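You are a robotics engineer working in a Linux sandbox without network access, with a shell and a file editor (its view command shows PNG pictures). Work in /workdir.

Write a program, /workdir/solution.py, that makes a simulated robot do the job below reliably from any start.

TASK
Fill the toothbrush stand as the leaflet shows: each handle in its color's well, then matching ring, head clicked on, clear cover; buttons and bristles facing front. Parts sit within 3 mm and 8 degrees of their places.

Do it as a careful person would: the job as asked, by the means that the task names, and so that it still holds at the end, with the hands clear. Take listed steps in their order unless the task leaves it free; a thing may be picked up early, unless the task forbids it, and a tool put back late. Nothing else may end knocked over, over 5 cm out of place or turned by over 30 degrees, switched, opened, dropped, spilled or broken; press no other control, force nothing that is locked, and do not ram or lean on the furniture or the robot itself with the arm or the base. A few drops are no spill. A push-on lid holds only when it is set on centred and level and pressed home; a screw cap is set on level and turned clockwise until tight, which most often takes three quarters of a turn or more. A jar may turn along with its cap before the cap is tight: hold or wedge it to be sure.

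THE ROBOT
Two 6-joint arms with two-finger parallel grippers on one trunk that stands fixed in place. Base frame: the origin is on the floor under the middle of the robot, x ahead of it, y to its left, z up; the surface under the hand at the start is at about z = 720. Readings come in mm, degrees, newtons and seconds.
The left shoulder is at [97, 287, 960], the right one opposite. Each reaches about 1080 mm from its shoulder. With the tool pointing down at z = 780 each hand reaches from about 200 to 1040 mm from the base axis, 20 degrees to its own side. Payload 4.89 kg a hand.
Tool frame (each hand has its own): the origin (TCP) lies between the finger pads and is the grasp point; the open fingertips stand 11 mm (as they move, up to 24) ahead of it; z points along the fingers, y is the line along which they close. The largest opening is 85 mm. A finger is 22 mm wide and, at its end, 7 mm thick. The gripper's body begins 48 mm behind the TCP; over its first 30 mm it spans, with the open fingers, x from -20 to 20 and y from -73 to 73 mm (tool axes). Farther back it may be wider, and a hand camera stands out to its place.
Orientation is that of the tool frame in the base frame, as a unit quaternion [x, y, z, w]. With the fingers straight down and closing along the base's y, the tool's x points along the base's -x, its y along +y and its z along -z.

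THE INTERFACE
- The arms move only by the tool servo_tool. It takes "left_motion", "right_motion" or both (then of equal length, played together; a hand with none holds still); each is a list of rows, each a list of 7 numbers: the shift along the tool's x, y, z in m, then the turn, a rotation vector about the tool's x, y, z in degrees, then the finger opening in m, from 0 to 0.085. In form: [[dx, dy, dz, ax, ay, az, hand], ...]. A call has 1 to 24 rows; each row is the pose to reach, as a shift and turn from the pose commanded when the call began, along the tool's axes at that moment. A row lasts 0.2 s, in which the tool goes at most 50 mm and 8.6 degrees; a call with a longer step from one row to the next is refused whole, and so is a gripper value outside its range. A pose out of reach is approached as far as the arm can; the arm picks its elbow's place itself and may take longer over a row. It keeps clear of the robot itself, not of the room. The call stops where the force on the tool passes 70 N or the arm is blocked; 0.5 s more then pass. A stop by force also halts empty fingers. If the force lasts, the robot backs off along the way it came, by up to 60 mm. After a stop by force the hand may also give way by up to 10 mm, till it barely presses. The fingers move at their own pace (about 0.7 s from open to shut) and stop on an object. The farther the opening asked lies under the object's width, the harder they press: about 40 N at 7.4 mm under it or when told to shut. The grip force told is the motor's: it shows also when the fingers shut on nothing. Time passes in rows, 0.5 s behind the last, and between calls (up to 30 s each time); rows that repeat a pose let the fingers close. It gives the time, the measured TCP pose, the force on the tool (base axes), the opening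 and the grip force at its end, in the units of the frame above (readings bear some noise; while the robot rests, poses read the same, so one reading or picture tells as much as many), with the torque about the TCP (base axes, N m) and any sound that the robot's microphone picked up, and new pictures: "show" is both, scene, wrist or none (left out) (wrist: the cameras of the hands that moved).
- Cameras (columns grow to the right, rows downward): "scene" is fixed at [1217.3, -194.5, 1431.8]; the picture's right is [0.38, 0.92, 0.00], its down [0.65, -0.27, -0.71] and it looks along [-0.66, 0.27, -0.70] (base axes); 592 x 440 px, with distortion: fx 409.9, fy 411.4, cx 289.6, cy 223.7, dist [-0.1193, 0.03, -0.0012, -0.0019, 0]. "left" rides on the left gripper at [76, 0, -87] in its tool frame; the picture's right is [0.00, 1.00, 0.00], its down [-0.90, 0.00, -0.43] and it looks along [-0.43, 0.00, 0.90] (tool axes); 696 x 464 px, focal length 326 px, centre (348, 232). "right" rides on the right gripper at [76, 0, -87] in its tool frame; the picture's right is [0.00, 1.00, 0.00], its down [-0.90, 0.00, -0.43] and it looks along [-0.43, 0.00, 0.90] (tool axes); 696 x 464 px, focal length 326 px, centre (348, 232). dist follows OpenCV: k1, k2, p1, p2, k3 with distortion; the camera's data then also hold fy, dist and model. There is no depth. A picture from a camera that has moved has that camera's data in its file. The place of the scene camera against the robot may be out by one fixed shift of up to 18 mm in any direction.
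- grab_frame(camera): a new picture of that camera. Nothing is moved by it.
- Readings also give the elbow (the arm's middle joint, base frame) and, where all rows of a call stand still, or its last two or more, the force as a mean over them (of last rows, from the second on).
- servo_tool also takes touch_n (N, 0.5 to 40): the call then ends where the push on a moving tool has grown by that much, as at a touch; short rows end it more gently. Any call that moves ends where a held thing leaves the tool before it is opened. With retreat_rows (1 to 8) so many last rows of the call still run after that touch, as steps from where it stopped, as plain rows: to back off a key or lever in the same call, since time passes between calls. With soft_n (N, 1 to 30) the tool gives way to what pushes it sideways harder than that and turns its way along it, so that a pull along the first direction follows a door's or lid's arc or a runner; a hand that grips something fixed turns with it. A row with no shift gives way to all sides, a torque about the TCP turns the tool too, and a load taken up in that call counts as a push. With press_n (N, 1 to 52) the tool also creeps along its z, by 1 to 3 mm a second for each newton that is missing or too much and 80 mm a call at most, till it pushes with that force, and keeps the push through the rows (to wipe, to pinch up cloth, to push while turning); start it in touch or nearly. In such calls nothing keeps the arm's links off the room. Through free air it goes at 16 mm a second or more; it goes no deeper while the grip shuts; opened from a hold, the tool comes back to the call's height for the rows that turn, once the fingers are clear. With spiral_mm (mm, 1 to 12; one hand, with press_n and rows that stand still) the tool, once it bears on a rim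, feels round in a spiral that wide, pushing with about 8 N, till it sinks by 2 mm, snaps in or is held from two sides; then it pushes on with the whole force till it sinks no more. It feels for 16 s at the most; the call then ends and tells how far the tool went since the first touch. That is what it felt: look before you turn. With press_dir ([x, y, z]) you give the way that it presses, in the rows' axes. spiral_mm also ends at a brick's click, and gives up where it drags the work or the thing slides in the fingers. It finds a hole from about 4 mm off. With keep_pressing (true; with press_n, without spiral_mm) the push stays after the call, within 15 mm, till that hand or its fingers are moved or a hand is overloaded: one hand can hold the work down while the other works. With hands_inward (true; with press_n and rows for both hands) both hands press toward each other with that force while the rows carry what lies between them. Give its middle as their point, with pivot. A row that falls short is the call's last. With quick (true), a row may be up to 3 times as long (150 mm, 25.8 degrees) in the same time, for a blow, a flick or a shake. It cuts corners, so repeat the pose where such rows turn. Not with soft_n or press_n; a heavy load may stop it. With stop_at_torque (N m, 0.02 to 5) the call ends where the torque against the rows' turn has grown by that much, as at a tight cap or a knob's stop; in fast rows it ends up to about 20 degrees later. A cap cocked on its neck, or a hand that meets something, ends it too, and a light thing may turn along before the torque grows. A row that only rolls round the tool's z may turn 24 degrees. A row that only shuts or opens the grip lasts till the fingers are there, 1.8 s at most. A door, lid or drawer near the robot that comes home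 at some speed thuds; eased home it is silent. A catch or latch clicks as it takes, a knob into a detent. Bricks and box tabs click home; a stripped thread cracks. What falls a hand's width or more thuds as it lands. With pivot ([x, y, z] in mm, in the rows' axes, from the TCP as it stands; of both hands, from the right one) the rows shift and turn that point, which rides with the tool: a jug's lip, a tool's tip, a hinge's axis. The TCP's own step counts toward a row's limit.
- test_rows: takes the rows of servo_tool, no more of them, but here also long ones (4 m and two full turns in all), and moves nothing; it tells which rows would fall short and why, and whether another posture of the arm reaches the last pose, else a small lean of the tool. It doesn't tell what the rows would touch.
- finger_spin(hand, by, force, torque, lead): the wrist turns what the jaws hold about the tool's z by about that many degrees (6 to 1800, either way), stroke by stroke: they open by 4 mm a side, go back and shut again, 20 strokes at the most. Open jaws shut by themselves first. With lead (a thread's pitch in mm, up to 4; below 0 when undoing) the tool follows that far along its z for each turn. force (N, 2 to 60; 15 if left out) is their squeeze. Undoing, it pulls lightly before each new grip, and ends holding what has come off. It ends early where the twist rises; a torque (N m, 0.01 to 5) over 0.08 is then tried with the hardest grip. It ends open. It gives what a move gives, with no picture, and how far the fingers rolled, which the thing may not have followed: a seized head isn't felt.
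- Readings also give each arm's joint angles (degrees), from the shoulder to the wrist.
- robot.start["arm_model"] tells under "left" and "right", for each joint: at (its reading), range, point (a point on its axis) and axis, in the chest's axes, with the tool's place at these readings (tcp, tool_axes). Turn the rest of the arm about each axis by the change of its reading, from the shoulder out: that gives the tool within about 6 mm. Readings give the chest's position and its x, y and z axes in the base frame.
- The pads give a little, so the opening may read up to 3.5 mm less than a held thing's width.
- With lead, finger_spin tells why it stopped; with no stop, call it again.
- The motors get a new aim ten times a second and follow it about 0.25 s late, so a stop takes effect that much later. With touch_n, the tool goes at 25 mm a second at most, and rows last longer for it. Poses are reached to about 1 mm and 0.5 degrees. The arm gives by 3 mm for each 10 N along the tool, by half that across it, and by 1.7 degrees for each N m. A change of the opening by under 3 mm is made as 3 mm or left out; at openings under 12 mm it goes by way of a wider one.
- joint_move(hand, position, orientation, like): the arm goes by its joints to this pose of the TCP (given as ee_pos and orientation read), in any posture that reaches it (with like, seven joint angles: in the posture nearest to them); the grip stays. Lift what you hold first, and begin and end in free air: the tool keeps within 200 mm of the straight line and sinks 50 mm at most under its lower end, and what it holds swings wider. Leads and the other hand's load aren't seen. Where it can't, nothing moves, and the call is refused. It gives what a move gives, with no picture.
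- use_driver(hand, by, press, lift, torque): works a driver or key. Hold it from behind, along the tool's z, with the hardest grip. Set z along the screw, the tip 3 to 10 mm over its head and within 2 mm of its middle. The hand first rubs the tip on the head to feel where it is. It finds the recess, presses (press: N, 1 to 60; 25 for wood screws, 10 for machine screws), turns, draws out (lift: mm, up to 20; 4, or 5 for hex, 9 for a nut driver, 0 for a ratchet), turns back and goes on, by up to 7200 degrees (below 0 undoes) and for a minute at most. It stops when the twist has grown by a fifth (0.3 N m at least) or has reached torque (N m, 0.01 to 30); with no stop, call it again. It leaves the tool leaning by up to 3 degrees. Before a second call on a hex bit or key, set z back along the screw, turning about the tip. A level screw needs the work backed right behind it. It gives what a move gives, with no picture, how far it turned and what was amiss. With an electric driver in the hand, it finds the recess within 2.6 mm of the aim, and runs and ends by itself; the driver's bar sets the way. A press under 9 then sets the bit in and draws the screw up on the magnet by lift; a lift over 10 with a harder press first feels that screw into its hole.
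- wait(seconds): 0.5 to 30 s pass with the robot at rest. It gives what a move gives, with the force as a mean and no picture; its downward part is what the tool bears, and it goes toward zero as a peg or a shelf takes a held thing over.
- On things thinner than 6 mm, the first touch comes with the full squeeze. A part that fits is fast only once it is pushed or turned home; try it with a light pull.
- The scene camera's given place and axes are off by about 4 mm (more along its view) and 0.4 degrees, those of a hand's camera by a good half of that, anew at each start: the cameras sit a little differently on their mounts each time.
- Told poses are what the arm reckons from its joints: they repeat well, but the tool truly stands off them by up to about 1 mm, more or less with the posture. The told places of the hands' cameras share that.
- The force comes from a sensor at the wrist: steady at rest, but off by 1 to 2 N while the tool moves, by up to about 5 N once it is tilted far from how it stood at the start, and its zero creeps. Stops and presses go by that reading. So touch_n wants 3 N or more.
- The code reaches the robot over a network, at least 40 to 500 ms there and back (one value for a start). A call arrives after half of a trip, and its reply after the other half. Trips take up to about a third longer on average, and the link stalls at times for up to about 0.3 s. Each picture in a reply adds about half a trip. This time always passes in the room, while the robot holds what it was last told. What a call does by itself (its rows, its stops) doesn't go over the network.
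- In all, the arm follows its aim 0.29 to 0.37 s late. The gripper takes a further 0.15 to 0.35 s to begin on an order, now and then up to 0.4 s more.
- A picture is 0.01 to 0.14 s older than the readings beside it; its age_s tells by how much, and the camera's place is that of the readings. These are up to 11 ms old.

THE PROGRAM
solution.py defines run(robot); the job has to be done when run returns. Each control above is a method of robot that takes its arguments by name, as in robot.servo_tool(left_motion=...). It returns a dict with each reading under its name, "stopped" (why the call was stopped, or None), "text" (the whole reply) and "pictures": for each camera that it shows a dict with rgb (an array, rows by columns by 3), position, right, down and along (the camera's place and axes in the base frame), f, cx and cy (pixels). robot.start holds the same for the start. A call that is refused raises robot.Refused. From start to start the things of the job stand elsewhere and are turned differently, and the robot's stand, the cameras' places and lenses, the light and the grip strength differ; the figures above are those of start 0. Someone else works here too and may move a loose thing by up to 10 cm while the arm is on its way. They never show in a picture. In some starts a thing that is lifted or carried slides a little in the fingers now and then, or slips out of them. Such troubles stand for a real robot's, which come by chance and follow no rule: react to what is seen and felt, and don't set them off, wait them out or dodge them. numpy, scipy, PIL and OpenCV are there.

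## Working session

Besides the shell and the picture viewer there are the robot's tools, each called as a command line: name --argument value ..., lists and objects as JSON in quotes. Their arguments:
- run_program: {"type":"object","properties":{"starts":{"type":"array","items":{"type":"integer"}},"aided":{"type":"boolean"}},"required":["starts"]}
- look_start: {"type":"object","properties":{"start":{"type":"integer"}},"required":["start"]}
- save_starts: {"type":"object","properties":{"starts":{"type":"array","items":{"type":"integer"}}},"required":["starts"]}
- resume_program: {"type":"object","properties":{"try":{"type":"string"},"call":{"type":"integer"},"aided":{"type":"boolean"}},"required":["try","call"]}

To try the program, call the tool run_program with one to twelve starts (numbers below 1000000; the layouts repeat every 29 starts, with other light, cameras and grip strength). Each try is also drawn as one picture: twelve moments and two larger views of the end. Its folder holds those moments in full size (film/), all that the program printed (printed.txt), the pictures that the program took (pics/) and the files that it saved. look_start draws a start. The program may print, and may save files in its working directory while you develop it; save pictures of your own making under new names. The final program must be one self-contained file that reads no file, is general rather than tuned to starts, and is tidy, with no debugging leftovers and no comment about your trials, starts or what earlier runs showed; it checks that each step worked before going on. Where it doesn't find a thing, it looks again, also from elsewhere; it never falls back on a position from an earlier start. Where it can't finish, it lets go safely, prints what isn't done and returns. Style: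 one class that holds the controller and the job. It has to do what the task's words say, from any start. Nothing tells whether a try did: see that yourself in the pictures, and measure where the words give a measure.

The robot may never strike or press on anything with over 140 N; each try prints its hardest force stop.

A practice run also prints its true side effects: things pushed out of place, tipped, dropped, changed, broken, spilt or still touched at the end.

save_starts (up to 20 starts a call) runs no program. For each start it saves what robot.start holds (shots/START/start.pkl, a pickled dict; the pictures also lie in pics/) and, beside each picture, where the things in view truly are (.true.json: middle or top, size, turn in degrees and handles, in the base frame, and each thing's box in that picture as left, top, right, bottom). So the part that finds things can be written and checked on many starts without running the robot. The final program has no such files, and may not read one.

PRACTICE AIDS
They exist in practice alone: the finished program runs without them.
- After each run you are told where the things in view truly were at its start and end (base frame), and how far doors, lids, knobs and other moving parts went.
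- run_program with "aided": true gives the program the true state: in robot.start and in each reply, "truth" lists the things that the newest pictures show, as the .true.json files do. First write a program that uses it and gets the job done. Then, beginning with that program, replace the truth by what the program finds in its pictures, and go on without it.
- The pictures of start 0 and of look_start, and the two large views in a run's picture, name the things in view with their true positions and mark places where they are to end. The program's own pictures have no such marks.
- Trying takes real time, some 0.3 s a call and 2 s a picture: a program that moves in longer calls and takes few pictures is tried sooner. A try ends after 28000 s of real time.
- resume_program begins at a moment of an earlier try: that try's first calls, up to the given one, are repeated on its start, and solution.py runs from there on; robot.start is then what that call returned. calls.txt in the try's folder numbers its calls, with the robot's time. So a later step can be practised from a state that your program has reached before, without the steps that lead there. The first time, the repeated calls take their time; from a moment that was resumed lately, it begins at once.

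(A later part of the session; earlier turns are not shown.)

```bash
cd /workdir && cat src/20_views.py src/30_parts.py
```

```text
# ---------------------------------------------------------------- pictures

def view_of(picture, tones=PLAIN_TONES):
    """A picture with its camera and its tints."""
    rgb = np.asarray(picture["rgb"], np.float32)
    axes = np.column_stack([picture[name] for name in ("right", "down", "along")])
    view = Record(rgb=rgb, told_position=np.array(picture["position"], float),
                  told_axes=Rotation.from_matrix(axes).as_matrix(),
                  focal=np.array([picture["f"], picture.get("fy", picture["f"])], float),
                  centre=np.array([picture["cx"], picture["cy"]]) - 0.5,
                  dist=picture.get("dist"), free=np.ones(rgb.shape[:2], np.float32))
    remount(view, np.zeros(6))
    balance(view, tones)
    return view


def remount(view, error):
    """Corrects the camera's place by a shift and a turn in its own axes."""
    view.position = view.told_position + view.told_axes @ error[:3]
    view.axes = view.told_axes @ turn(error[3:])


def balance(view, tones):
    """Works out tints and brightness so that the mat's grey and burnt-out white are neutral."""
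    grey, white = np.float32(tones)
    smooth = cv2.GaussianBlur(np.minimum(view.rgb / grey, min(white / grey)), (0, 0), 0.8)
    red, green, blue = np.moveaxis(np.log(smooth + 0.04), -1, 0)
    view.tint = np.stack([red - green, (red + green) / 2 - blue], -1)
    view.light = smooth.mean(-1)
    view.masks = {}


def project(view, points):
    """The pixels of points; those behind the camera or far aside land outside the picture."""
    local = (points - view.position) @ view.axes
    flat = np.clip(local[..., :2] / np.maximum(local[..., 2:], 1e-6), -30, 30)
    if view.dist is not None:
        k1, k2, p1, p2, _ = view.dist
        x, y, r = flat[..., :1], flat[..., 1:], np.minimum(dot(flat, flat), 1.5)[..., None]
        flat = flat * (1 + k1 * r + k2 * r * r + 2 * p1 * y + 2 * p2 * x) + r * np.array([p2, p1])
    return view.centre + view.focal * flat


def hide_hand(view, opening):
    """Marks the pixels that the hand's own fingers cover."""
    balls = hand_balls(opening)
    rest = [(25, y, -68, 9, 0) for y in (-12, 0, 12)]
    rest += [(6, side * (opening / 2 + 12), z, 6, 0) for side in (-1, 1) for z in (-2, -12, -22)]
    balls = np.vstack([balls[balls[:, 2] > -90], rest])
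    centres = view.tool[0] + balls[:, :3] @ view.tool[1].T
    sizes = view.focal[0] * (balls[:, 3] + 2) / ((centres - view.position) @ view.axes[:, 2])
    for pixel, size in zip(project(view, centres), sizes):
        if 0 < size < 150:
            cv2.circle(view.free, (int(pixel[0]), int(pixel[1])), int(size), 0, -1)


def sample(image, pixels):
    """The image's values at these pixels; zero outside it."""
    flat = pixels.reshape(-1, 2).astype(np.float32)
    padded = np.resize(flat, (len(flat) // 1024 + 1, 1024, 2))
    values = cv2.remap(image, padded, None, cv2.INTER_LINEAR)
    return values.reshape(-1, *image.shape[2:])[:len(flat)].reshape(
        pixels.shape[:-1] + image.shape[2:])


def ramp(values, low, high):
    return np.clip((values - low) / (high - low), 0, 1)


def mask_of(view, look):
    """From 0 to 1, how much each pixel has the look of a colour or a material."""
    if look not in view.masks:
        red, yellow = view.tint[..., 0], view.tint[..., 1]
        strength = np.hypot(red, yellow)
        view.masks[look] = np.float32({
            "pink": lambda: ramp(red - 1.2 * np.maximum(yellow, 0), 0.08, 0.22),
            "blue": lambda: ramp(np.minimum(-yellow, red - 2 * yellow), 0.28, 0.42),
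            "yellow": lambda: ramp(yellow - 1.5 * abs(red), 0.22, 0.42),
            "green": lambda: ramp(-red - abs(yellow), 0.08, 0.22),
            "teal": lambda: ramp(np.minimum(-red, -4 * yellow), 0.2, 0.45),
            "paint": lambda: ramp(strength, 0.04, 0.12),
            "paper": lambda: ramp(strength, 0.2, 0.12) * ramp(view.light, 0.75, 1.0),
            "head": lambda: ramp(red + yellow, 0.2, 0.1) * ramp(strength, 0.3, 0.2)
            * ramp(view.light, 1.1, 1.45),
            "brush": lambda: np.maximum(mask_of(view, "head"), mask_of(view, "teal")),
            "cover": lambda: ramp(-red - yellow, 0.07, 0.17) * ramp(strength, 0.55, 0.4)
            * ramp(abs(red - yellow), 0.25, 0.15) * ramp(view.light, 0.55, 0.8)}[look]())
    return view.masks[look]


def grid_of(frame, xs, ys, height):
    """Points of a level grid in a frame, with x along the first index."""
    local = np.stack(np.broadcast_arrays(xs[:, None], ys[None], height), -1)
    return frame.origin + local @ frame.axes.T


def peaks_of(score, count, apart):
    """The indices of the highest local maxima."""
    tops = np.argwhere((score == ndimage.maximum_filter(score, apart)) & (score > 0))
    return tops[np.argsort(-score[tuple(tops.T)])[:count]]


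def edges_near(view, look, origin, axes, local, tangents, reach):
    """Where the view has the edges of a look, given as points and tangents in a frame.

    The look lies to the left of each tangent. An edge is a colour step at which the look ends.
    """
    pixels, ahead = (project(view, origin + p @ axes.T) for p in (local, local + 0.1 * tangents))
    normals = unit(ahead - pixels)[:, ::-1] * (-1, 1)
    steps = np.arange(-reach - 2.0, reach + 2.1, 0.5)
    lines = pixels[:, None] + steps[:, None] * normals[:, None]
    colour, inside = sample(view.rgb, lines), sample(mask_of(view, look), lines)
    slope = np.linalg.norm(colour[:, 2:] - colour[:, :-2], axis=-1)
    drop = np.maximum(inside[:, :-8] - inside[:, 8:], 0)
    best = np.argmax(slope[:, 3:-3] * drop * np.exp(-(steps[4:-4] / reach) ** 2), axis=1)
    rows = np.arange(len(pixels))[:, None]
    around = best[:, None] + np.arange(7)
    weight = slope[rows, around] ** 2 + 1e-6
    offset = dot(weight, steps[1:-1][around]) / weight.sum(1)
    free = sample(view.free, lines[rows, best[:, None] + (0, 4, 8)]).min(1) > 0.99
    good = free & (drop[rows[:, 0], best] * ramp(slope[rows, around].max(1), 2, 12) > 0.25)
    return Record(view=view, local=local[good], pixels=(pixels + offset[:, None] * normals)[good],
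                  normals=normals[good], expected=free.sum())


def fit_edges(pose_at, edges_at, slack, reaches):
    """Values that bring a model onto its edges, with the number and the share of edges met.

    pose_at gives the model's origin and axes for a row of values, edges_at its edges in each
    view. The slack tells how far from zero each value is likely to lie.
    """
    def misses(shares):
        origin, axes = pose_at(shares[1:] * slack)
        return 0.4 * shares[0] + np.concatenate([
            dot(project(e.view, origin + e.local @ axes.T) - e.pixels, e.normals) for e in edges])

    shares, steps = np.zeros(len(slack) + 1), np.eye(len(slack) + 1)
    for reach in reaches:
        edges = edges_at(*pose_at(shares[1:] * slack), reach)
        for scale in (0.6, 0.3, 0.2):
            miss = misses(shares)
            slopes = np.array([misses(shares + 0.001 * step) - miss for step in steps]) / 0.001
            weighted = slopes / (1 + (miss / (scale * reach + 0.2)) ** 2)
            shares -= np.linalg.solve(weighted @ slopes.T + steps, weighted @ miss + shares)
    met = np.sum(abs(misses(shares)) < 1.2)
    return shares[1:] * slack, met, met / (sum(e.expected for e in edges) + 1)


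# ---------------------------------------------------------------- the stand

def stand_at(values):
    return Record(origin=np.array(values[:3], float), axes=turn(values[3] * UP))


def spot_stand(views, least):
    """The stand's place from the plainest row of its four colour bands, or None."""
    floor = stand_at([0, 0, ROUGH_TABLE - TABLE, 0])
    points = grid_of(floor, np.arange(200, 1200, 3.0), np.arange(-900, 900, 3.0), 0.0)
    radius = 3 * np.hypot(*np.mgrid[-11:12, -11:12])
    band, rest = (radius > 15.5) & (radius < 23), (radius < 11) | (abs(radius - 29) < 3)
    kernel = np.float32(band / band.sum() - rest / rest.sum())
    best, found = least, None
    for view in views:
        tint = cv2.GaussianBlur(sample(view.tint, project(view, points)), (0, 0), 0.7)
        scores = {colour: cv2.filter2D(np.float32(tint @ level(HUES[colour])[:2]), -1, kernel)
                  for colour in COLOURS}
        for first, last in product(peaks_of(scores["pink"], 12, 9), peaks_of(scores["green"], 12, 9)):
            if abs(3 * np.linalg.norm(last - first) - 186) < 14:
                wells = np.rint(np.linspace(first, last, 4)).astype(int)
                each = [scores[colour][i - 1:i + 2, j - 1:j + 2].max(initial=0)
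                        for colour, (i, j) in zip(COLOURS, wells)]
                score = min(np.prod(each) ** 0.25, 3 * min(each))
                if score > best:
                    a, b = points[tuple(first)], points[tuple(last)]
                    best, found = score, stand_at([*(a + b) / 2, heading_of(b - a)])
    return found


def fit_stand(views, stand, slack, mounting=None):
    """The stand moved onto its colour bands' edges, and the camera's mounting error; or None.

    The mounting error is fitted only if its slack is given.
    """
    outward = np.tile(level(np.arange(0, 360, 12.0)), (4, 1))
    local = BAND_RADIUS * outward + np.repeat(list(WELL_X.values()), 30)[:, None] * (1, 0, 0)

    def pose_at(values):
        for view in views if mounting else ():
            remount(view, values[4:])
        return stand.origin + values[:3], stand.axes @ turn(values[3] * UP)

    def edges_at(origin, axes, reach):
        return [edges_near(view, "paint", origin, axes, local, np.cross(UP, outward), reach)
                for view in views]

    values, met, share = fit_edges(pose_at, edges_at, np.array(slack + (mounting or ())), (8, 4, 2))
    origin, axes = pose_at(values)
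    if met < 30 * len(views) or share < 0.35:
        return None
    return Record(origin=origin, axes=axes, error=values[4:])


def tones_of(views, stand):
    """The colours that the board's grey mat and the stand's white top have in these views."""
    mat = grid_of(stand, np.arange(-300, 301, 20.0), np.arange(-180, -50, 15.0), MAT)
    top = grid_of(stand, np.arange(-62, 63, 62.0), np.arange(-24, 25, 6.0), 0.0)
    tones = []
    for points in (mat, top):
        seen = [(view, project(view, points)) for view in views]
        colours = [sample(view.rgb, pixels)[sample(view.free, pixels) > 0.99] for view, pixels in seen]
        tones.append(np.median(np.vstack(colours), axis=0) + 1)
    return np.array(tones)


# ---------------------------------------------------------------- finding things

def climb(score, guesses, spread, rounds=9):
    """The row of values with the highest score, by a shrinking search round the best guesses."""
    noise = np.random.default_rng(0)
    for count in range(rounds + 1):
        scores = score(guesses)
        best = guesses[np.argsort(-scores)[:max(2, 24 - 5 * count)]]
        guesses = np.vstack([best, np.repeat(best, 480 // len(best), axis=0)])
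        guesses[len(best):] += noise.normal(size=guesses[len(best):].shape) * spread * 0.72 ** count
    return best[0], scores.max()


def seen_share(views, masks, points):
    """For each mask (one image a view), how much of it the views have at these points."""
    total, count = 0.0, 1.0
    for view, mask in zip(views, masks):
        pixels = project(view, points)
        free = sample(view.free, pixels)
        total, count = total + sample(mask, pixels) * free, count + free
    return total / count


def find_leaflet(views, stand):
    """The leaflet that leans behind the board, as a solid."""
    lean = np.radians(LEAFLET_LEAN)
    rim = [(x, 0.0, 0.0, -1.0) for x in np.linspace(-200, 200, 13)]
    rim += [(side * LEAFLET_WIDTH / 2, up, side, 0.0) for side in (-1, 1) for up in range(10, 200, 30)]
    rim, paper = np.array(rim), [mask_of(view, "paper") for view in views]

    def frames(values):
        across, back = level(values[:, 2]), level(values[:, 2] + 90)
        slope = np.sin(lean) * back + np.cos(lean) * UP
        feet = np.column_stack([values[:, :2], np.full(len(values), TABLE)])
        return stand.origin + feet @ stand.axes.T, stand.axes @ np.stack([across, slope], -1)

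    def score(values):
        feet, axes = frames(values)
        inside, outside = (
            seen_share(views, paper, feet[:, None] + np.vstack(
                [rim[:, :2] + side * gap * rim[:, 2:] for gap in (4, 12, 30)]) @ axes.transpose(0, 2, 1))
            for side in (-1, 1))
        return (inside - outside).mean(1)

    guesses = np.array(list(product(range(-300, 301, 40), range(100, 321, 20), range(-32, 33, 8))), float)
    best, plain = climb(score, guesses, np.array([20.0, 10.0, 4.0]))
    (foot,), (axes,) = frames(best[None])
    axes = np.column_stack([axes, np.cross(*axes.T)])
    half = np.array([LEAFLET_WIDTH / 2 + 2, LEAFLET_LENGTH / 2, 95])
    return box(foot + axes @ (0, half[1], 1.5 - half[2]), axes, half) if plain > 0.15 else None


def likeness(views, kind, look, middles, axes):
    """How well bodies of this kind, with these middles and axes, match the views."""
    length, radius = BODIES[kind]
    along, around = np.array([(s, t) for s in (-0.9, -0.45, 0, 0.45, 0.9) for t in (90, -90)]
                             + [(s, t + 90 - 90 * s) for s in (-1, 1) for t in (-50, 0, 50)]).T
    spine = middles[:, None] + (along * length / 2)[:, None] * axes[:, None]
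    total, count = 0.0, 0.0
    for view in views:
        sight = unit(middles - view.position)
        side = unit(np.cross(axes, sight) + 1e-7)
        lengthwise = np.cos(np.radians(around))[:, None] * np.cross(sight, side)[:, None]
        sideways = np.sin(np.radians(around))[:, None] * side[:, None]
        rim = spine + radius * (abs(dot(axes, sight))[:, None, None] * lengthwise + sideways)
        margins = max(1, radius / 8) * np.array([-1.6, -3.4, 2.2, 5.0])[:, None, None, None]
        pixels = project(view, rim + margins * (lengthwise + sideways))
        mask, free = sample(mask_of(view, look), pixels), sample(view.free, pixels).min(0)
        total += dot(mask[:2].mean(0) * (1 - 0.75 * mask[2:].mean(0)), free) / len(along)
        count += free.mean(1)
    return total / (count + 0.8)


def support_under(stand, points):
    """The height of the table, the mat, the stand's top or a well's floor under these points."""
    x, y, _ = np.moveaxis((points - stand.origin) @ stand.axes, -1, 0)
    in_well = np.hypot(abs(abs(x) - 62) - 31, y) < 8
    on_stand = (abs(x) < 134) & (abs(y) < 34)
    on_board = (abs(x - BOARD_MIDDLE[0]) < BOARD_HALF[0]) & (abs(y - BOARD_MIDDLE[1]) < BOARD_HALF[1])
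    return stand.origin[2] + np.select([in_well, on_stand, on_board], [WELL_FLOOR, 0, MAT], TABLE)


def height_over(stand, kind, middles, axes):
    """How far bodies with these middles and axes float over what lies under their lowest point."""
    length, radius = BODIES[kind]
    rise = axes[..., 2:]
    lowest = middles - np.sign(rise) * axes * length / 2 - radius * unit(UP - rise * axes)
    return lowest[..., 2] - support_under(stand, np.where(abs(rise) > 0.95, middles, lowest))


def best_body(views, stand, kind, colour, spots, solids):
    """The resting body near these spots that best matches the views, or None if none does."""
    length, radius = BODIES[kind]

    def rested(values):
        middles, axes = values[:, :3] * (1, 1, 0), unit(values[:, 3:])
        middles[:, 2] = values[:, 2] - height_over(stand, kind, middles, axes)
        return middles, axes

    def score(values):
        middles, axes = rested(values)
        room = least_gap(middles[:, None], np.array([min(length / 2, radius) - 3]), solids, 1)
        return (room > 0) * likeness(views, kind, colour or kind, middles, axes) - abs(values[:, 2]) / 100

    def search(leans, sway):
        guesses = np.array([[x, y, 0, *lean] for x, y, _ in spots for lean in leans])
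        return climb(score, guesses, np.r_[[4 + length * sway] * 2, 20 * sway, [1.5 * sway] * 3])

    upright = search([UP], 0.0)
    fallen = search(np.vstack([level(np.arange(0, 180, 15.0)),
                               unit(level(np.arange(0, 360, 30.0)) + 0.6 * UP)]), 0.09)
    tipped = angle_between(fallen[0][3:] * np.sign(fallen[0][5]), UP) > 15
    best, match = fallen if tipped and fallen[1] > upright[1] + 0.02 else upright
    (middle,), (axis,) = rested(best[None])
    axis = axis * np.copysign(1, axis[2])
    part = Record(kind=kind, colour=colour, foot=middle - axis * length / 2, axes=frame_of(axis))
    if kind == "handle":
        part = max((turned(part, angle) for angle in range(0, 360, 12)), key=lambda each: panel_seen(views, each))
    return part if match > LEAST_MATCH[kind] else None


def find_parts(views, stand, wanted, solids):
    """Searches the space over the table, outside the solids, for parts of these kinds and colours."""
    xs, ys = np.arange(-480, 481, VOXEL), np.arange(-380, 341, VOXEL)
    places = np.stack([grid_of(stand, xs, ys, TABLE + up) for up in np.arange(4, 110, VOXEL)], 2)
    votes, found, solids, ruled_out = {}, [], list(solids), 0
    for look in {colour or kind for kind, colour in wanted}:
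        wider = np.ones((17, 17) if look == "head" else (41, 41), np.uint8)
        narrow = [cv2.morphologyEx(mask_of(view, look), cv2.MORPH_TOPHAT, wider) for view in views]
        votes[look] = seen_share(views, narrow, places)
    for kind, colour in wanted:
        for solid in solids[ruled_out:]:
            gap = 7.0 if solid.round else 1.0
            near = (abs(places - solid.middle) < abs(solid.axes) @ solid.half + gap).all(-1)
            near[near] = distance_to(solid, places[near]) < gap
            for vote in votes.values():
                vote[near] = 0
        ruled_out = len(solids)
        (length, radius), vote = BODIES[kind], votes[colour or kind]
        crowd = ndimage.gaussian_filter(vote ** 3, (radius + length / 8) / 2.5 / VOXEL)
        spots = places[tuple(peaks_of(crowd * (vote > 0.15), 40, 4).T)]
        part = best_body(views, stand, kind, colour, spots, solids) if len(spots) else None
        if part:
            found.append(part)
            solids += solids_of(part)
    return found
```

```bash
cd /workdir && cat src/35_fit.py src/40_grips.py dev/tail_log.py lg.sh build.sh
```

```text
# ---------------------------------------------------------------- measuring a part

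def end_for_end(part):
    return carried(Record(kind=part.kind, colour=part.colour, foot=BODIES[part.kind][0] * UP,
                          axes=turn((180, 0, 0))), part.foot, part.axes)


def turned(part, angle):
    return Record(kind=part.kind, colour=part.colour, foot=part.foot, axes=part.axes @ turn(angle * UP))


def panel_seen(views, handle):
    """How well the handle's white panel lies where this pose has it."""
    marks = np.array([(angle, z, weight) for z in range(47, 100, 6)
                      for angle, weight in ((-42, 1.5), (-18, -1), (0, -1), (18, -1), (42, 1.5))]
                     + [(0, z, 1) for z in range(14, 35, 4)], float)
    outward = level(marks[:, 0]) @ handle.axes.T
    points, score = handle.foot + 13.5 * outward + marks[:, 1:2] * handle.axes[:, 2], 0.0
    for view in views:
        pixels = project(view, points)
        shown = sample(view.free, pixels) * ramp(dot(unit(view.position - points), outward), 0.15, 0.4)
        score += (marks[:, 2] * shown) @ (sample(mask_of(view, handle.colour), pixels) - 0.6)
    return score


def face_rays(view, part, height, radii):
    """The view's colours along rays over the part's cross section at this height."""
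    local = radii[:, None] * level(np.arange(0, 360, 10.0))[:, None] + height * UP
    pixels = project(view, part.foot + local @ part.axes.T)
    return sample(view.rgb, pixels)[sample(view.free, pixels).min(1) > 0.99]


def rim_seen(views, cover):
    """How plainly the bright rim of a cover's open end shows at this pose's foot."""
    rays = np.vstack([face_rays(view, cover, 1.5, np.arange(6, 13.6, 0.5)) for view in views]).mean(-1)
    return np.median(rays[:, 9:].max(1) - np.median(rays[:, :7], axis=1)) if len(rays) else 0.0


def bore_reversed(views, ring):
    """Above zero if the ring's bore, which is wider at its foot, shows that it lies the other way."""
    radii, score = np.arange(3.6, 8.3, 0.2), 0.0
    for view in views:
        facing = unit(view.position - ring.foot) @ ring.axes[:, 2]
        rays = face_rays(view, ring, 8.0 * (facing > 0), radii)
        if len(rays) and abs(facing) > 0.4:
            slopes = np.linalg.norm(np.diff(rays, axis=1), axis=-1) ** 4 + 1e-6
            score += facing * (np.mean(slopes @ (radii[1:] - 0.1) / slopes.sum(1)) - MEAN_BORE)
    return score


def shade(view, part, image):
    """Paints the part's silhouette into the image and gives the rims of its convex pieces."""
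    around = level(np.arange(5, 360, 10.0))
    pieces = [np.vstack([r * around + (x, 0, z) for z, r, x in profile])
              for profile in PROFILES[part.kind]]
    for back, front, half, low, high in BRUSH if part.kind == "head" else ():
        oval = half * around[:, [2, 0, 1]] + np.where(around[:, 1:2] > 0, high - half, low + half) * UP
        pieces.append(np.vstack([oval + (back, 0, 0), oval + (front, 0, 0)]))
    rims = []
    for piece in pieces:
        pixels = project(view, part.foot + piece @ part.axes.T)
        order = cv2.convexHull(np.float32(pixels), clockwise=True, returnPoints=False)[:, 0]
        cv2.fillConvexPoly(image, np.int32(8 * pixels[order]), 1, shift=3)
        rims.append((piece[np.r_[order, order[0]]], pixels[np.r_[order, order[0]]]))
    return rims


def outline_edges(view, part, hidden, solids, reach):
    """Where the view has the part's outline, and the sides of a handle's white panel."""
    own, local, tangents = np.zeros_like(view.free), [], []
    for corners, pixels in shade(view, part, own):
        run = np.r_[0, np.cumsum(np.linalg.norm(np.diff(pixels, axis=0), axis=1))]
        at = np.interp(np.linspace(0, run[-1], min(int(run[-1] / 2.5), 250) + 1, endpoint=False),
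                       run, np.arange(len(run)))
        legs = np.minimum(at.astype(int), len(run) - 2)
        along = np.diff(corners, axis=0)[legs]
        outside = (pixels[legs] + (at - legs)[:, None] * np.diff(pixels, axis=0)[legs]
                   + 2.5 * unit(np.diff(pixels, axis=0)[legs])[:, ::-1] * (-1, 1))
        bare = sample(own, outside) < 0.5
        local.append((corners[legs] + (at - legs)[:, None] * along)[bare])
        tangents.append(unit(along)[bare])
    for side in (-1, 1) if part.kind == "handle" else ():
        outward = level(side * PANEL_EDGE)
        points = 13.5 * outward + np.arange(48, 96, 1.5)[:, None] * UP
        facing = unit(view.position - part.foot - points @ part.axes.T) @ part.axes @ outward
        local.append(points[facing > 0.25])
        tangents.append(np.tile(-side * UP, (len(local[-1]), 1)))
    local, tangents = np.vstack(local), np.vstack(tangents)
    points = part.foot + local @ part.axes.T
    shown = ((least_gap(points[:, None], np.zeros(1), solids, 0) > -3)
             & (sample(hidden, project(view, points)) < 0.1))
    look = part.colour or {"head": "brush", "cover": "cover"}[part.kind]
    return edges_near(view, look, part.foot, part.axes, local[shown], tangents[shown], reach)


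def fit_part(views, part, slack, others, solids):
    """The part moved onto its outline in the views, and the share of the outline that is met.

    The slack: how far it may be off across and along its axis, in its lean and in its turn.
    """
    middle = BODIES[part.kind][0] / 2 * UP
    hidden = [np.zeros_like(view.free) for view in views]
    for (view, image), other in product(zip(views, hidden), others):
        if other.foot @ view.axes[:, 2] > view.position @ view.axes[:, 2]:
            shade(view, other, image)

    def pose_at(values):
        axes = part.axes @ turn(values[3:])
        return part.foot + part.axes @ (values[:3] + middle) - axes @ middle, axes

    def posed(foot, axes):
        return Record(kind=part.kind, colour=part.colour, foot=foot, axes=axes)

    def edges_at(foot, axes, reach):
        return [outline_edges(view, posed(foot, axes), image, solids, reach)
                for view, image in zip(views, hidden)]

    across, along, lean, spin = slack
    slack = np.array([across, across, along, lean, lean, spin * KINDS[part.kind].fronted])
    values, met, share = fit_edges(pose_at, edges_at, slack, (9, 5, 3, 2))
    return posed(*pose_at(values)), share * (met > 12)


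def measured(views, rough, seated, others, solids):
    """The exact pose of a part that lies about so, with its ends and its front told apart, and
    the share of its outline that is met."""
    def fitted(start):
        return fit_part(views, start, slack, others, solids)

    upright = tilt_of(rough) < 10 or tilt_of(rough) > 170
    slack = (1.5, 2, 0.7, 15) if seated else (3, 0.2, 0.05, 15) if upright else (3, 3, 8, 15)
    ends = [rough] if upright else [rough, end_for_end(rough)]
    if rough.kind == "head":
        rough, _ = max((fitted(turned(end, angle)) for end in ends for angle in range(0, 360, 60)),
                       key=lambda fit: fit[1])
    elif rough.kind == "handle":
        rough = max((turned(end, angle) for end in ends for angle in range(0, 360, 6)),
                    key=lambda handle: panel_seen(views, handle))
    part, share = fitted(rough)
    if not seated and (part.kind == "ring" and bore_reversed(views, part) > 0.02 or part.kind == "cover"
                       and rim_seen(views, end_for_end(part)) > rim_seen(views, part) + 10 * upright):
        return fitted(end_for_end(part))
    return part, share


# ---------------------------------------------------------------- choosing a grip

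def spread_for(kind):
    """The opening with which the fingers go round a part."""
    return KINDS[kind].width + 15


def way_costs(hand, part, positions, axes, steps, fixed, loose):
    """What speaks against each grip, given in the part's frame, on the upright way to the part.

    steps are heights over the grip, each with the opening there and whether the part is clear
    of the fingers. A grip that is out of reach or meets something costs infinitely much.
    """
    positions, axes = part.foot + positions @ part.axes.T, part.axes @ axes
    lean = angle_between(axes[..., 2], -UP)
    costs, room = np.where(lean < 63, 0.3 * lean + 0.006 * lean ** 2, np.inf), np.full(len(axes), 12.0)
    for height, opening, apart in steps:
        alive = np.flatnonzero(np.isfinite(costs))
        if len(alive) == 0:
            break
        joints = arm_joints(hand.base, hand.inward, positions[alive] + height * UP, axes[alive])
        balls = hand_balls(opening)
        room[alive] = np.minimum(room[alive], clearance(hand, joints, balls, loose, 12))
        gaps = clearance(hand, joints, balls, fixed + (solids_of(part) if apart else []), 0)
        costs[alive] += np.where((gaps < 0) | (room[alive] < 0), np.inf, 0.005 * abs(joints[:, 5]))
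    return costs + 0.3 * (12 - np.maximum(room, 0)) ** 2


def best_plan(hand, part, goal, fixed, loose, worst):
    """The cheapest way for the hand to take the part and set it at the goal; None if none is
    cheaper than worst. The goal is turned about its axis if it is free to, or has to be."""
    kind, best = KINDS[part.kind], None
    up = UP @ part.axes
    turns = np.arange(0, 360, 15.0)
    headings = turns + (heading_of(up) if abs(up[2]) < 0.98 else 0.0)
    askew = np.minimum(abs(wrap(headings - 180)), abs(wrap(headings)))
    facing = np.where(askew > 50, np.inf, 0.2 * askew + 12 * (abs(wrap(headings)) < 90))
    wrong_turn = WRONG_TURN_COST * (1 - np.eye(len(turns)))
    spread, tip = spread_for(part.kind), fingertip(kind.width)
    taking = [(0, kind.width, False)] + [(kind.lift * share, spread, True) for share in (1, 0, 0.2, 0.5)]
    top = goal.entry + 25
    setting = [(goal.drop * (part.kind == "ring") * 0.7, kind.width, False), (top, kind.width, False)]
    setting += [(setting[0][0] + top * share, kind.width + 7, True) for share in (0, 0.25, 0.6)]
    for (a, spot), (b, depth), shift in product(enumerate(kind.spots), enumerate(kind.depths), kind.shifts):
        for tilt in sorted(np.arange(-180, 180, 7.5), key=lambda t: abs(abs(t) - tilt_of(goal))):
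            base = goal.cost + 10 * a + 12 * b + 1.5 * abs(shift)
            least = [abs(abs(tilt) - tilt_of(each)) for each in (part, goal)]
            if max(least) > 62 or base + sum(0.3 * t + 0.006 * t * t for t in least) > worst:
                continue
            axes = pointing(headings, tilt)
            positions = spot * UP + axes @ (shift, 0, depth - tip)
            takes = way_costs(hand, part, positions, axes, taking, fixed, loose)
            if takes.min() + base > worst:
                continue
            costs = base + takes[:, None] + way_costs(hand, goal, positions, axes, setting, fixed, loose)
            if kind.fronted:
                costs += facing[:, None] + wrong_turn * bool(goal.well)
            i, j = np.unravel_index(np.argmin(costs), costs.shape)
            if costs[i, j] < worst:
                worst = costs[i, j]
                best = Record(hand=hand, goal=goal, cost=worst, position=positions[i], axes=axes[i],
                              spin=turn((headings[j] - headings[i]) * UP), true=i == j or not kind.fronted)
    return best


# ---- development only
import pickle as _pickle, time as _time, traceback as _tb, sys as _sys
np.set_printoptions(precision=2, suppress=True, linewidth=220)
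_T0 = _time.time()
_LOG = open("log.txt", "w")
_J = Record(job=None, n=0, calls=[], truth=None, depth=0, quiet=False)


def _fmt(v):
    if isinstance(v, Record) and hasattr(v, "foot"):
        a = v.axes[:, 2]
        yaw = wrap(heading_of(v.axes[:, 0]) + 90)
        mid = v.foot + a * {"handle": 70.5, "ring": 4, "head": 36, "cover": 43}[v.kind]
        return f"<{v.colour or ''} {v.kind} {mid[0]:.1f},{mid[1]:.1f},{mid[2]:.1f} y{yaw:.1f} T{tilt_of(v):.1f}@{heading_of(a):.0f}>"
    if isinstance(v, Record) and hasattr(v, "spin"):
        z = v.axes[:, 2]
        return f"<plan {v.hand.name} c{v.cost:.0f} pos{v.position} tilt{angle_between(z, -UP):.0f} cam{heading_of(v.axes[:, 0]):.0f} true{v.true} well {v.goal.well}>"
    if isinstance(v, Record) and hasattr(v, "origin"):
        return f"<stand {v.origin} {heading_of(v.axes[:, 0]):.2f} {getattr(v, 'error', '')}>"
    if isinstance(v, Record):
        return getattr(v, "name", None) or f"v{getattr(v, 'n', '')}"
    if isinstance(v, (tuple, list)):
        return "(" + " ".join(map(_fmt, v)) + ")" if len(v) < 20 else f"[{len(v)}]"
    return f"{v:.2f}" if isinstance(v, (float, np.floating)) else str(v)


def _say(text):
    _LOG.write(f"{_J.n:4d} {'  ' * _J.depth}{text}\n")
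    _LOG.flush()


def _true(p):
    mid = p.foot + p.axes[:, 2] * {"handle": 70.5, "ring": 4, "head": 36, "cover": 43}[p.kind]
    c = [t for t in _J.truth or () if p.kind in t["name"] and (not p.colour or t["name"].startswith(p.colour))]
    if not c:
        return ""
    t = min(c, key=lambda t: np.linalg.norm(t["centre"] - mid))
    return f" TRUE {t['centre']} y{t['yaw']} T{t['tilt']} d{np.round(mid - t['centre'], 1)}"


class _Robot:
    def __init__(self, robot):
        self._r, self.start, self.Refused = robot, robot.start, robot.Refused
        _J.calls.append(("start", {}, self._slim(robot.start)))

    def _slim(self, reply):
        out = dict(reply)
        out["pictures"] = {k: {**p, "rgb": cv2.imencode(".png", np.asarray(p["rgb"]))[1]} if _J.n == 0 else {**p, "rgb": None}
                           for k, p in reply.get("pictures", {}).items()}
        return out

    def __getattr__(self, name):
        def call(**k):
            reply = getattr(self._r, name)(**k)
            _J.n += 1
            _J.calls.append((name, k, self._slim(reply)))
            if reply.get("truth") and reply.get("pictures"):
                _J.truth = reply["truth"]
            if reply.get("stopped") or reply.get("heard"):
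                h = _J.job.hand.name
                _say(f"! {reply.get('stopped')} {reply.get('heard')} at {reply.get(h + '_ee_pos')} F{reply.get(h + '_contact_force')}")
            return reply
        return call


def _wrap(owner, name, show, enter=False):
    inner = owner[name] if isinstance(owner, dict) else getattr(owner, name)

    def outer(*a, **k):
        if enter:
            _say(f"> {name} {_fmt([a[i] for i in show if i < len(a)])} t={_J.job.state['t']:.0f}")
        if name == "aim":
            _J.nominal = carried(_J.job.held, *_J.job.pose())
        quiet = _J.quiet
        _J.quiet = quiet or name in ("measured", "survey")
        _J.depth += 1
        t = _time.process_time()
        try:
            out = inner(*a, **k)
        finally:
            _J.depth -= 1
            _J.quiet = quiet
        if quiet and name in ("fit_part", "best_body"):
            return out
        first = out[0] if isinstance(out, tuple) else out
        extra = _true(first) if isinstance(first, Record) and hasattr(first, "foot") else ""
        if name == "look":
            out.n = _J.n
            return out
        if name in ("travel", "look_from", "measure") and out:
            return out
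        if name in ("set_fingers", "lower", "click"):
            extra = f" at {_J.job.pose()[0]} F{_J.job.reading('contact_force')} grip {_J.job.reading('grip_width')} {_J.job.reading('finger_force')}"
        if name == "aim":
            extra = f" nominal {_fmt(_J.nominal)}{_true(_J.nominal)} goal {a[1].foot}"
        if name == "survey":
            extra = "".join("\n         " + _fmt(p) + _true(p) for p in _J.job.loose)
        _say(f"{name} {'' if enter else _fmt([a[i] for i in show if i < len(a)])} -> {_fmt(out)}{extra} [{_time.process_time() - t:.1f}s]")
        return out
    if isinstance(owner, dict):
        owner[name] = outer
    else:
        setattr(owner, name, outer)


for _n, _s in dict(fit_part=(0,), measured=(0,), best_body=(), fit_stand=(), bore_reversed=(), rim_seen=()).items():
    _wrap(globals(), _n, _s)
for _n in "look travel look_from set_fingers lower click plan survey find_stand calibrate take put measure feel_stand aim".split():
    if hasattr(StandFiller, _n):
        _wrap(StandFiller, _n, (1,) if _n in ("set_fingers", "travel") else ())
_wrap(StandFiller, "fill", (1, 2), True)


def run(robot):
    _J.job = StandFiller(_Robot(robot))
    try:
        _J.job.run()
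    except Exception:
        _say(_tb.format_exc())
        print(_tb.format_exc()[-600:])
    _say(f"real {_time.time() - _T0:.0f}")
    _say(f"end t={_J.job.state['t']}")
    _pickle.dump([(h.name, h.stand, h.tones) for h in _J.job.hands], open("hands.pkl", "wb"))
    _pickle.dump(_J.calls, open("calls.pkl", "wb"))
#!/bin/bash
# lg.sh run from to : short log
awk -v a=${2:-0} -v b=${3:-99999} '($1+0>=a && $1+0<=b)' runs/$1*/log.txt | sed -E 's/stopped in row ([0-9]+) \([a-z]+ hand\): the force on the tool changed.*got/touch r\1/; s/ \[[0-9.]+s\]$//; s/ +/ /g; s/\.0([],])/\1/g' | grep -v -E 'set_fingers|park|measure \(\) -> <|check \(\) -> <|put \(\) -> <|take \(\) -> True|fill -> True|face_radius' | cut -c1-170
#!/bin/bash
# build.sh [tail]  -> solution.py (plus optional dev tail); dev/lib.py = plain copy for offline use
cd /workdir
cat src/[0-9]*.py > dev/lib.py
cat dev/lib.py $@ > solution.py
python -m py_compile solution.py && wc -l solution.py
```

```bash
cd /workdir && ./build.sh dev/tail_log.py
```

```text
1582 solution.py
```

run_program --starts '[0]' --aided true

```text
start 0: the program ran to its end; ended at 1052 s after 609 calls; force stops 0; side effects: none; picture: runs/014_start0/film.png
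truly, at the start (base frame, mm): pink sonic handle middle [880.0, 118.0, 803.0], turned -30.0 degrees; pink name ring middle [418.0, -52.0, 736.0], turned -86.0 degrees; brush cover middle [435.0, 213.0, 763.0], turned 174.0 degrees; blue sonic handle middle [480.0, 118.0, 803.0], turned 40.0 degrees; blue name ring middle [836.0, -139.0, 724.0], turned 175.0 degrees; brush cover middle [359.0, 198.0, 763.0], turned 30.0 degrees; yellow sonic handle middle [955.0, 118.0, 803.0], turned 60.0 degrees; yellow name ring middle [342.0, 115.0, 724.0], turned -77.0 degrees; brush cover middle [838.0, 169.0, 775.0], turned 101.0 degrees; green sonic handle middle [405.0, 118.0, 803.0], turned -55.0 degrees; green name ring middle [815.0, -37.0, 736.0], turned 0.0 degrees; brush cover middle [982.0, -15.0, 775.0], turned 59.0 degrees; sonic brush head middle [590.0, 13.0, 768.0], turned 25.0 degrees; sonic brush head middle [650.0, 13.0, 768.0], turned -40.0 degrees; sonic brush head middle [710.0, 12.0, 768.0], turned 10.0 degrees; sonic brush head middle [770.0, 13.0, 768.0], turned 55.0 degrees
truly, at the end (base frame, mm): pink sonic handle middle [587.0, 113.0, 809.0], turned 1.0 degrees; brush cover middle [588.0, 113.0, 896.0], turned 173.0 degrees; blue sonic handle middle [649.0, 113.0, 809.0], turned 0.0 degrees; brush cover middle [773.0, 112.0, 896.0], turned 0.0 degrees; yellow sonic handle middle [712.0, 113.0, 809.0], turned -3.0 degrees; brush cover middle [650.0, 113.0, 896.0], turned 100.0 degrees; green sonic handle middle [773.0, 113.0, 809.0], turned 4.0 degrees; brush cover middle [711.0, 112.0, 896.0], turned 43.0 degrees
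```

```bash
cd /workdir && ls runs | tail -3
```

```text
012_start5
013_start0
014_start0
```

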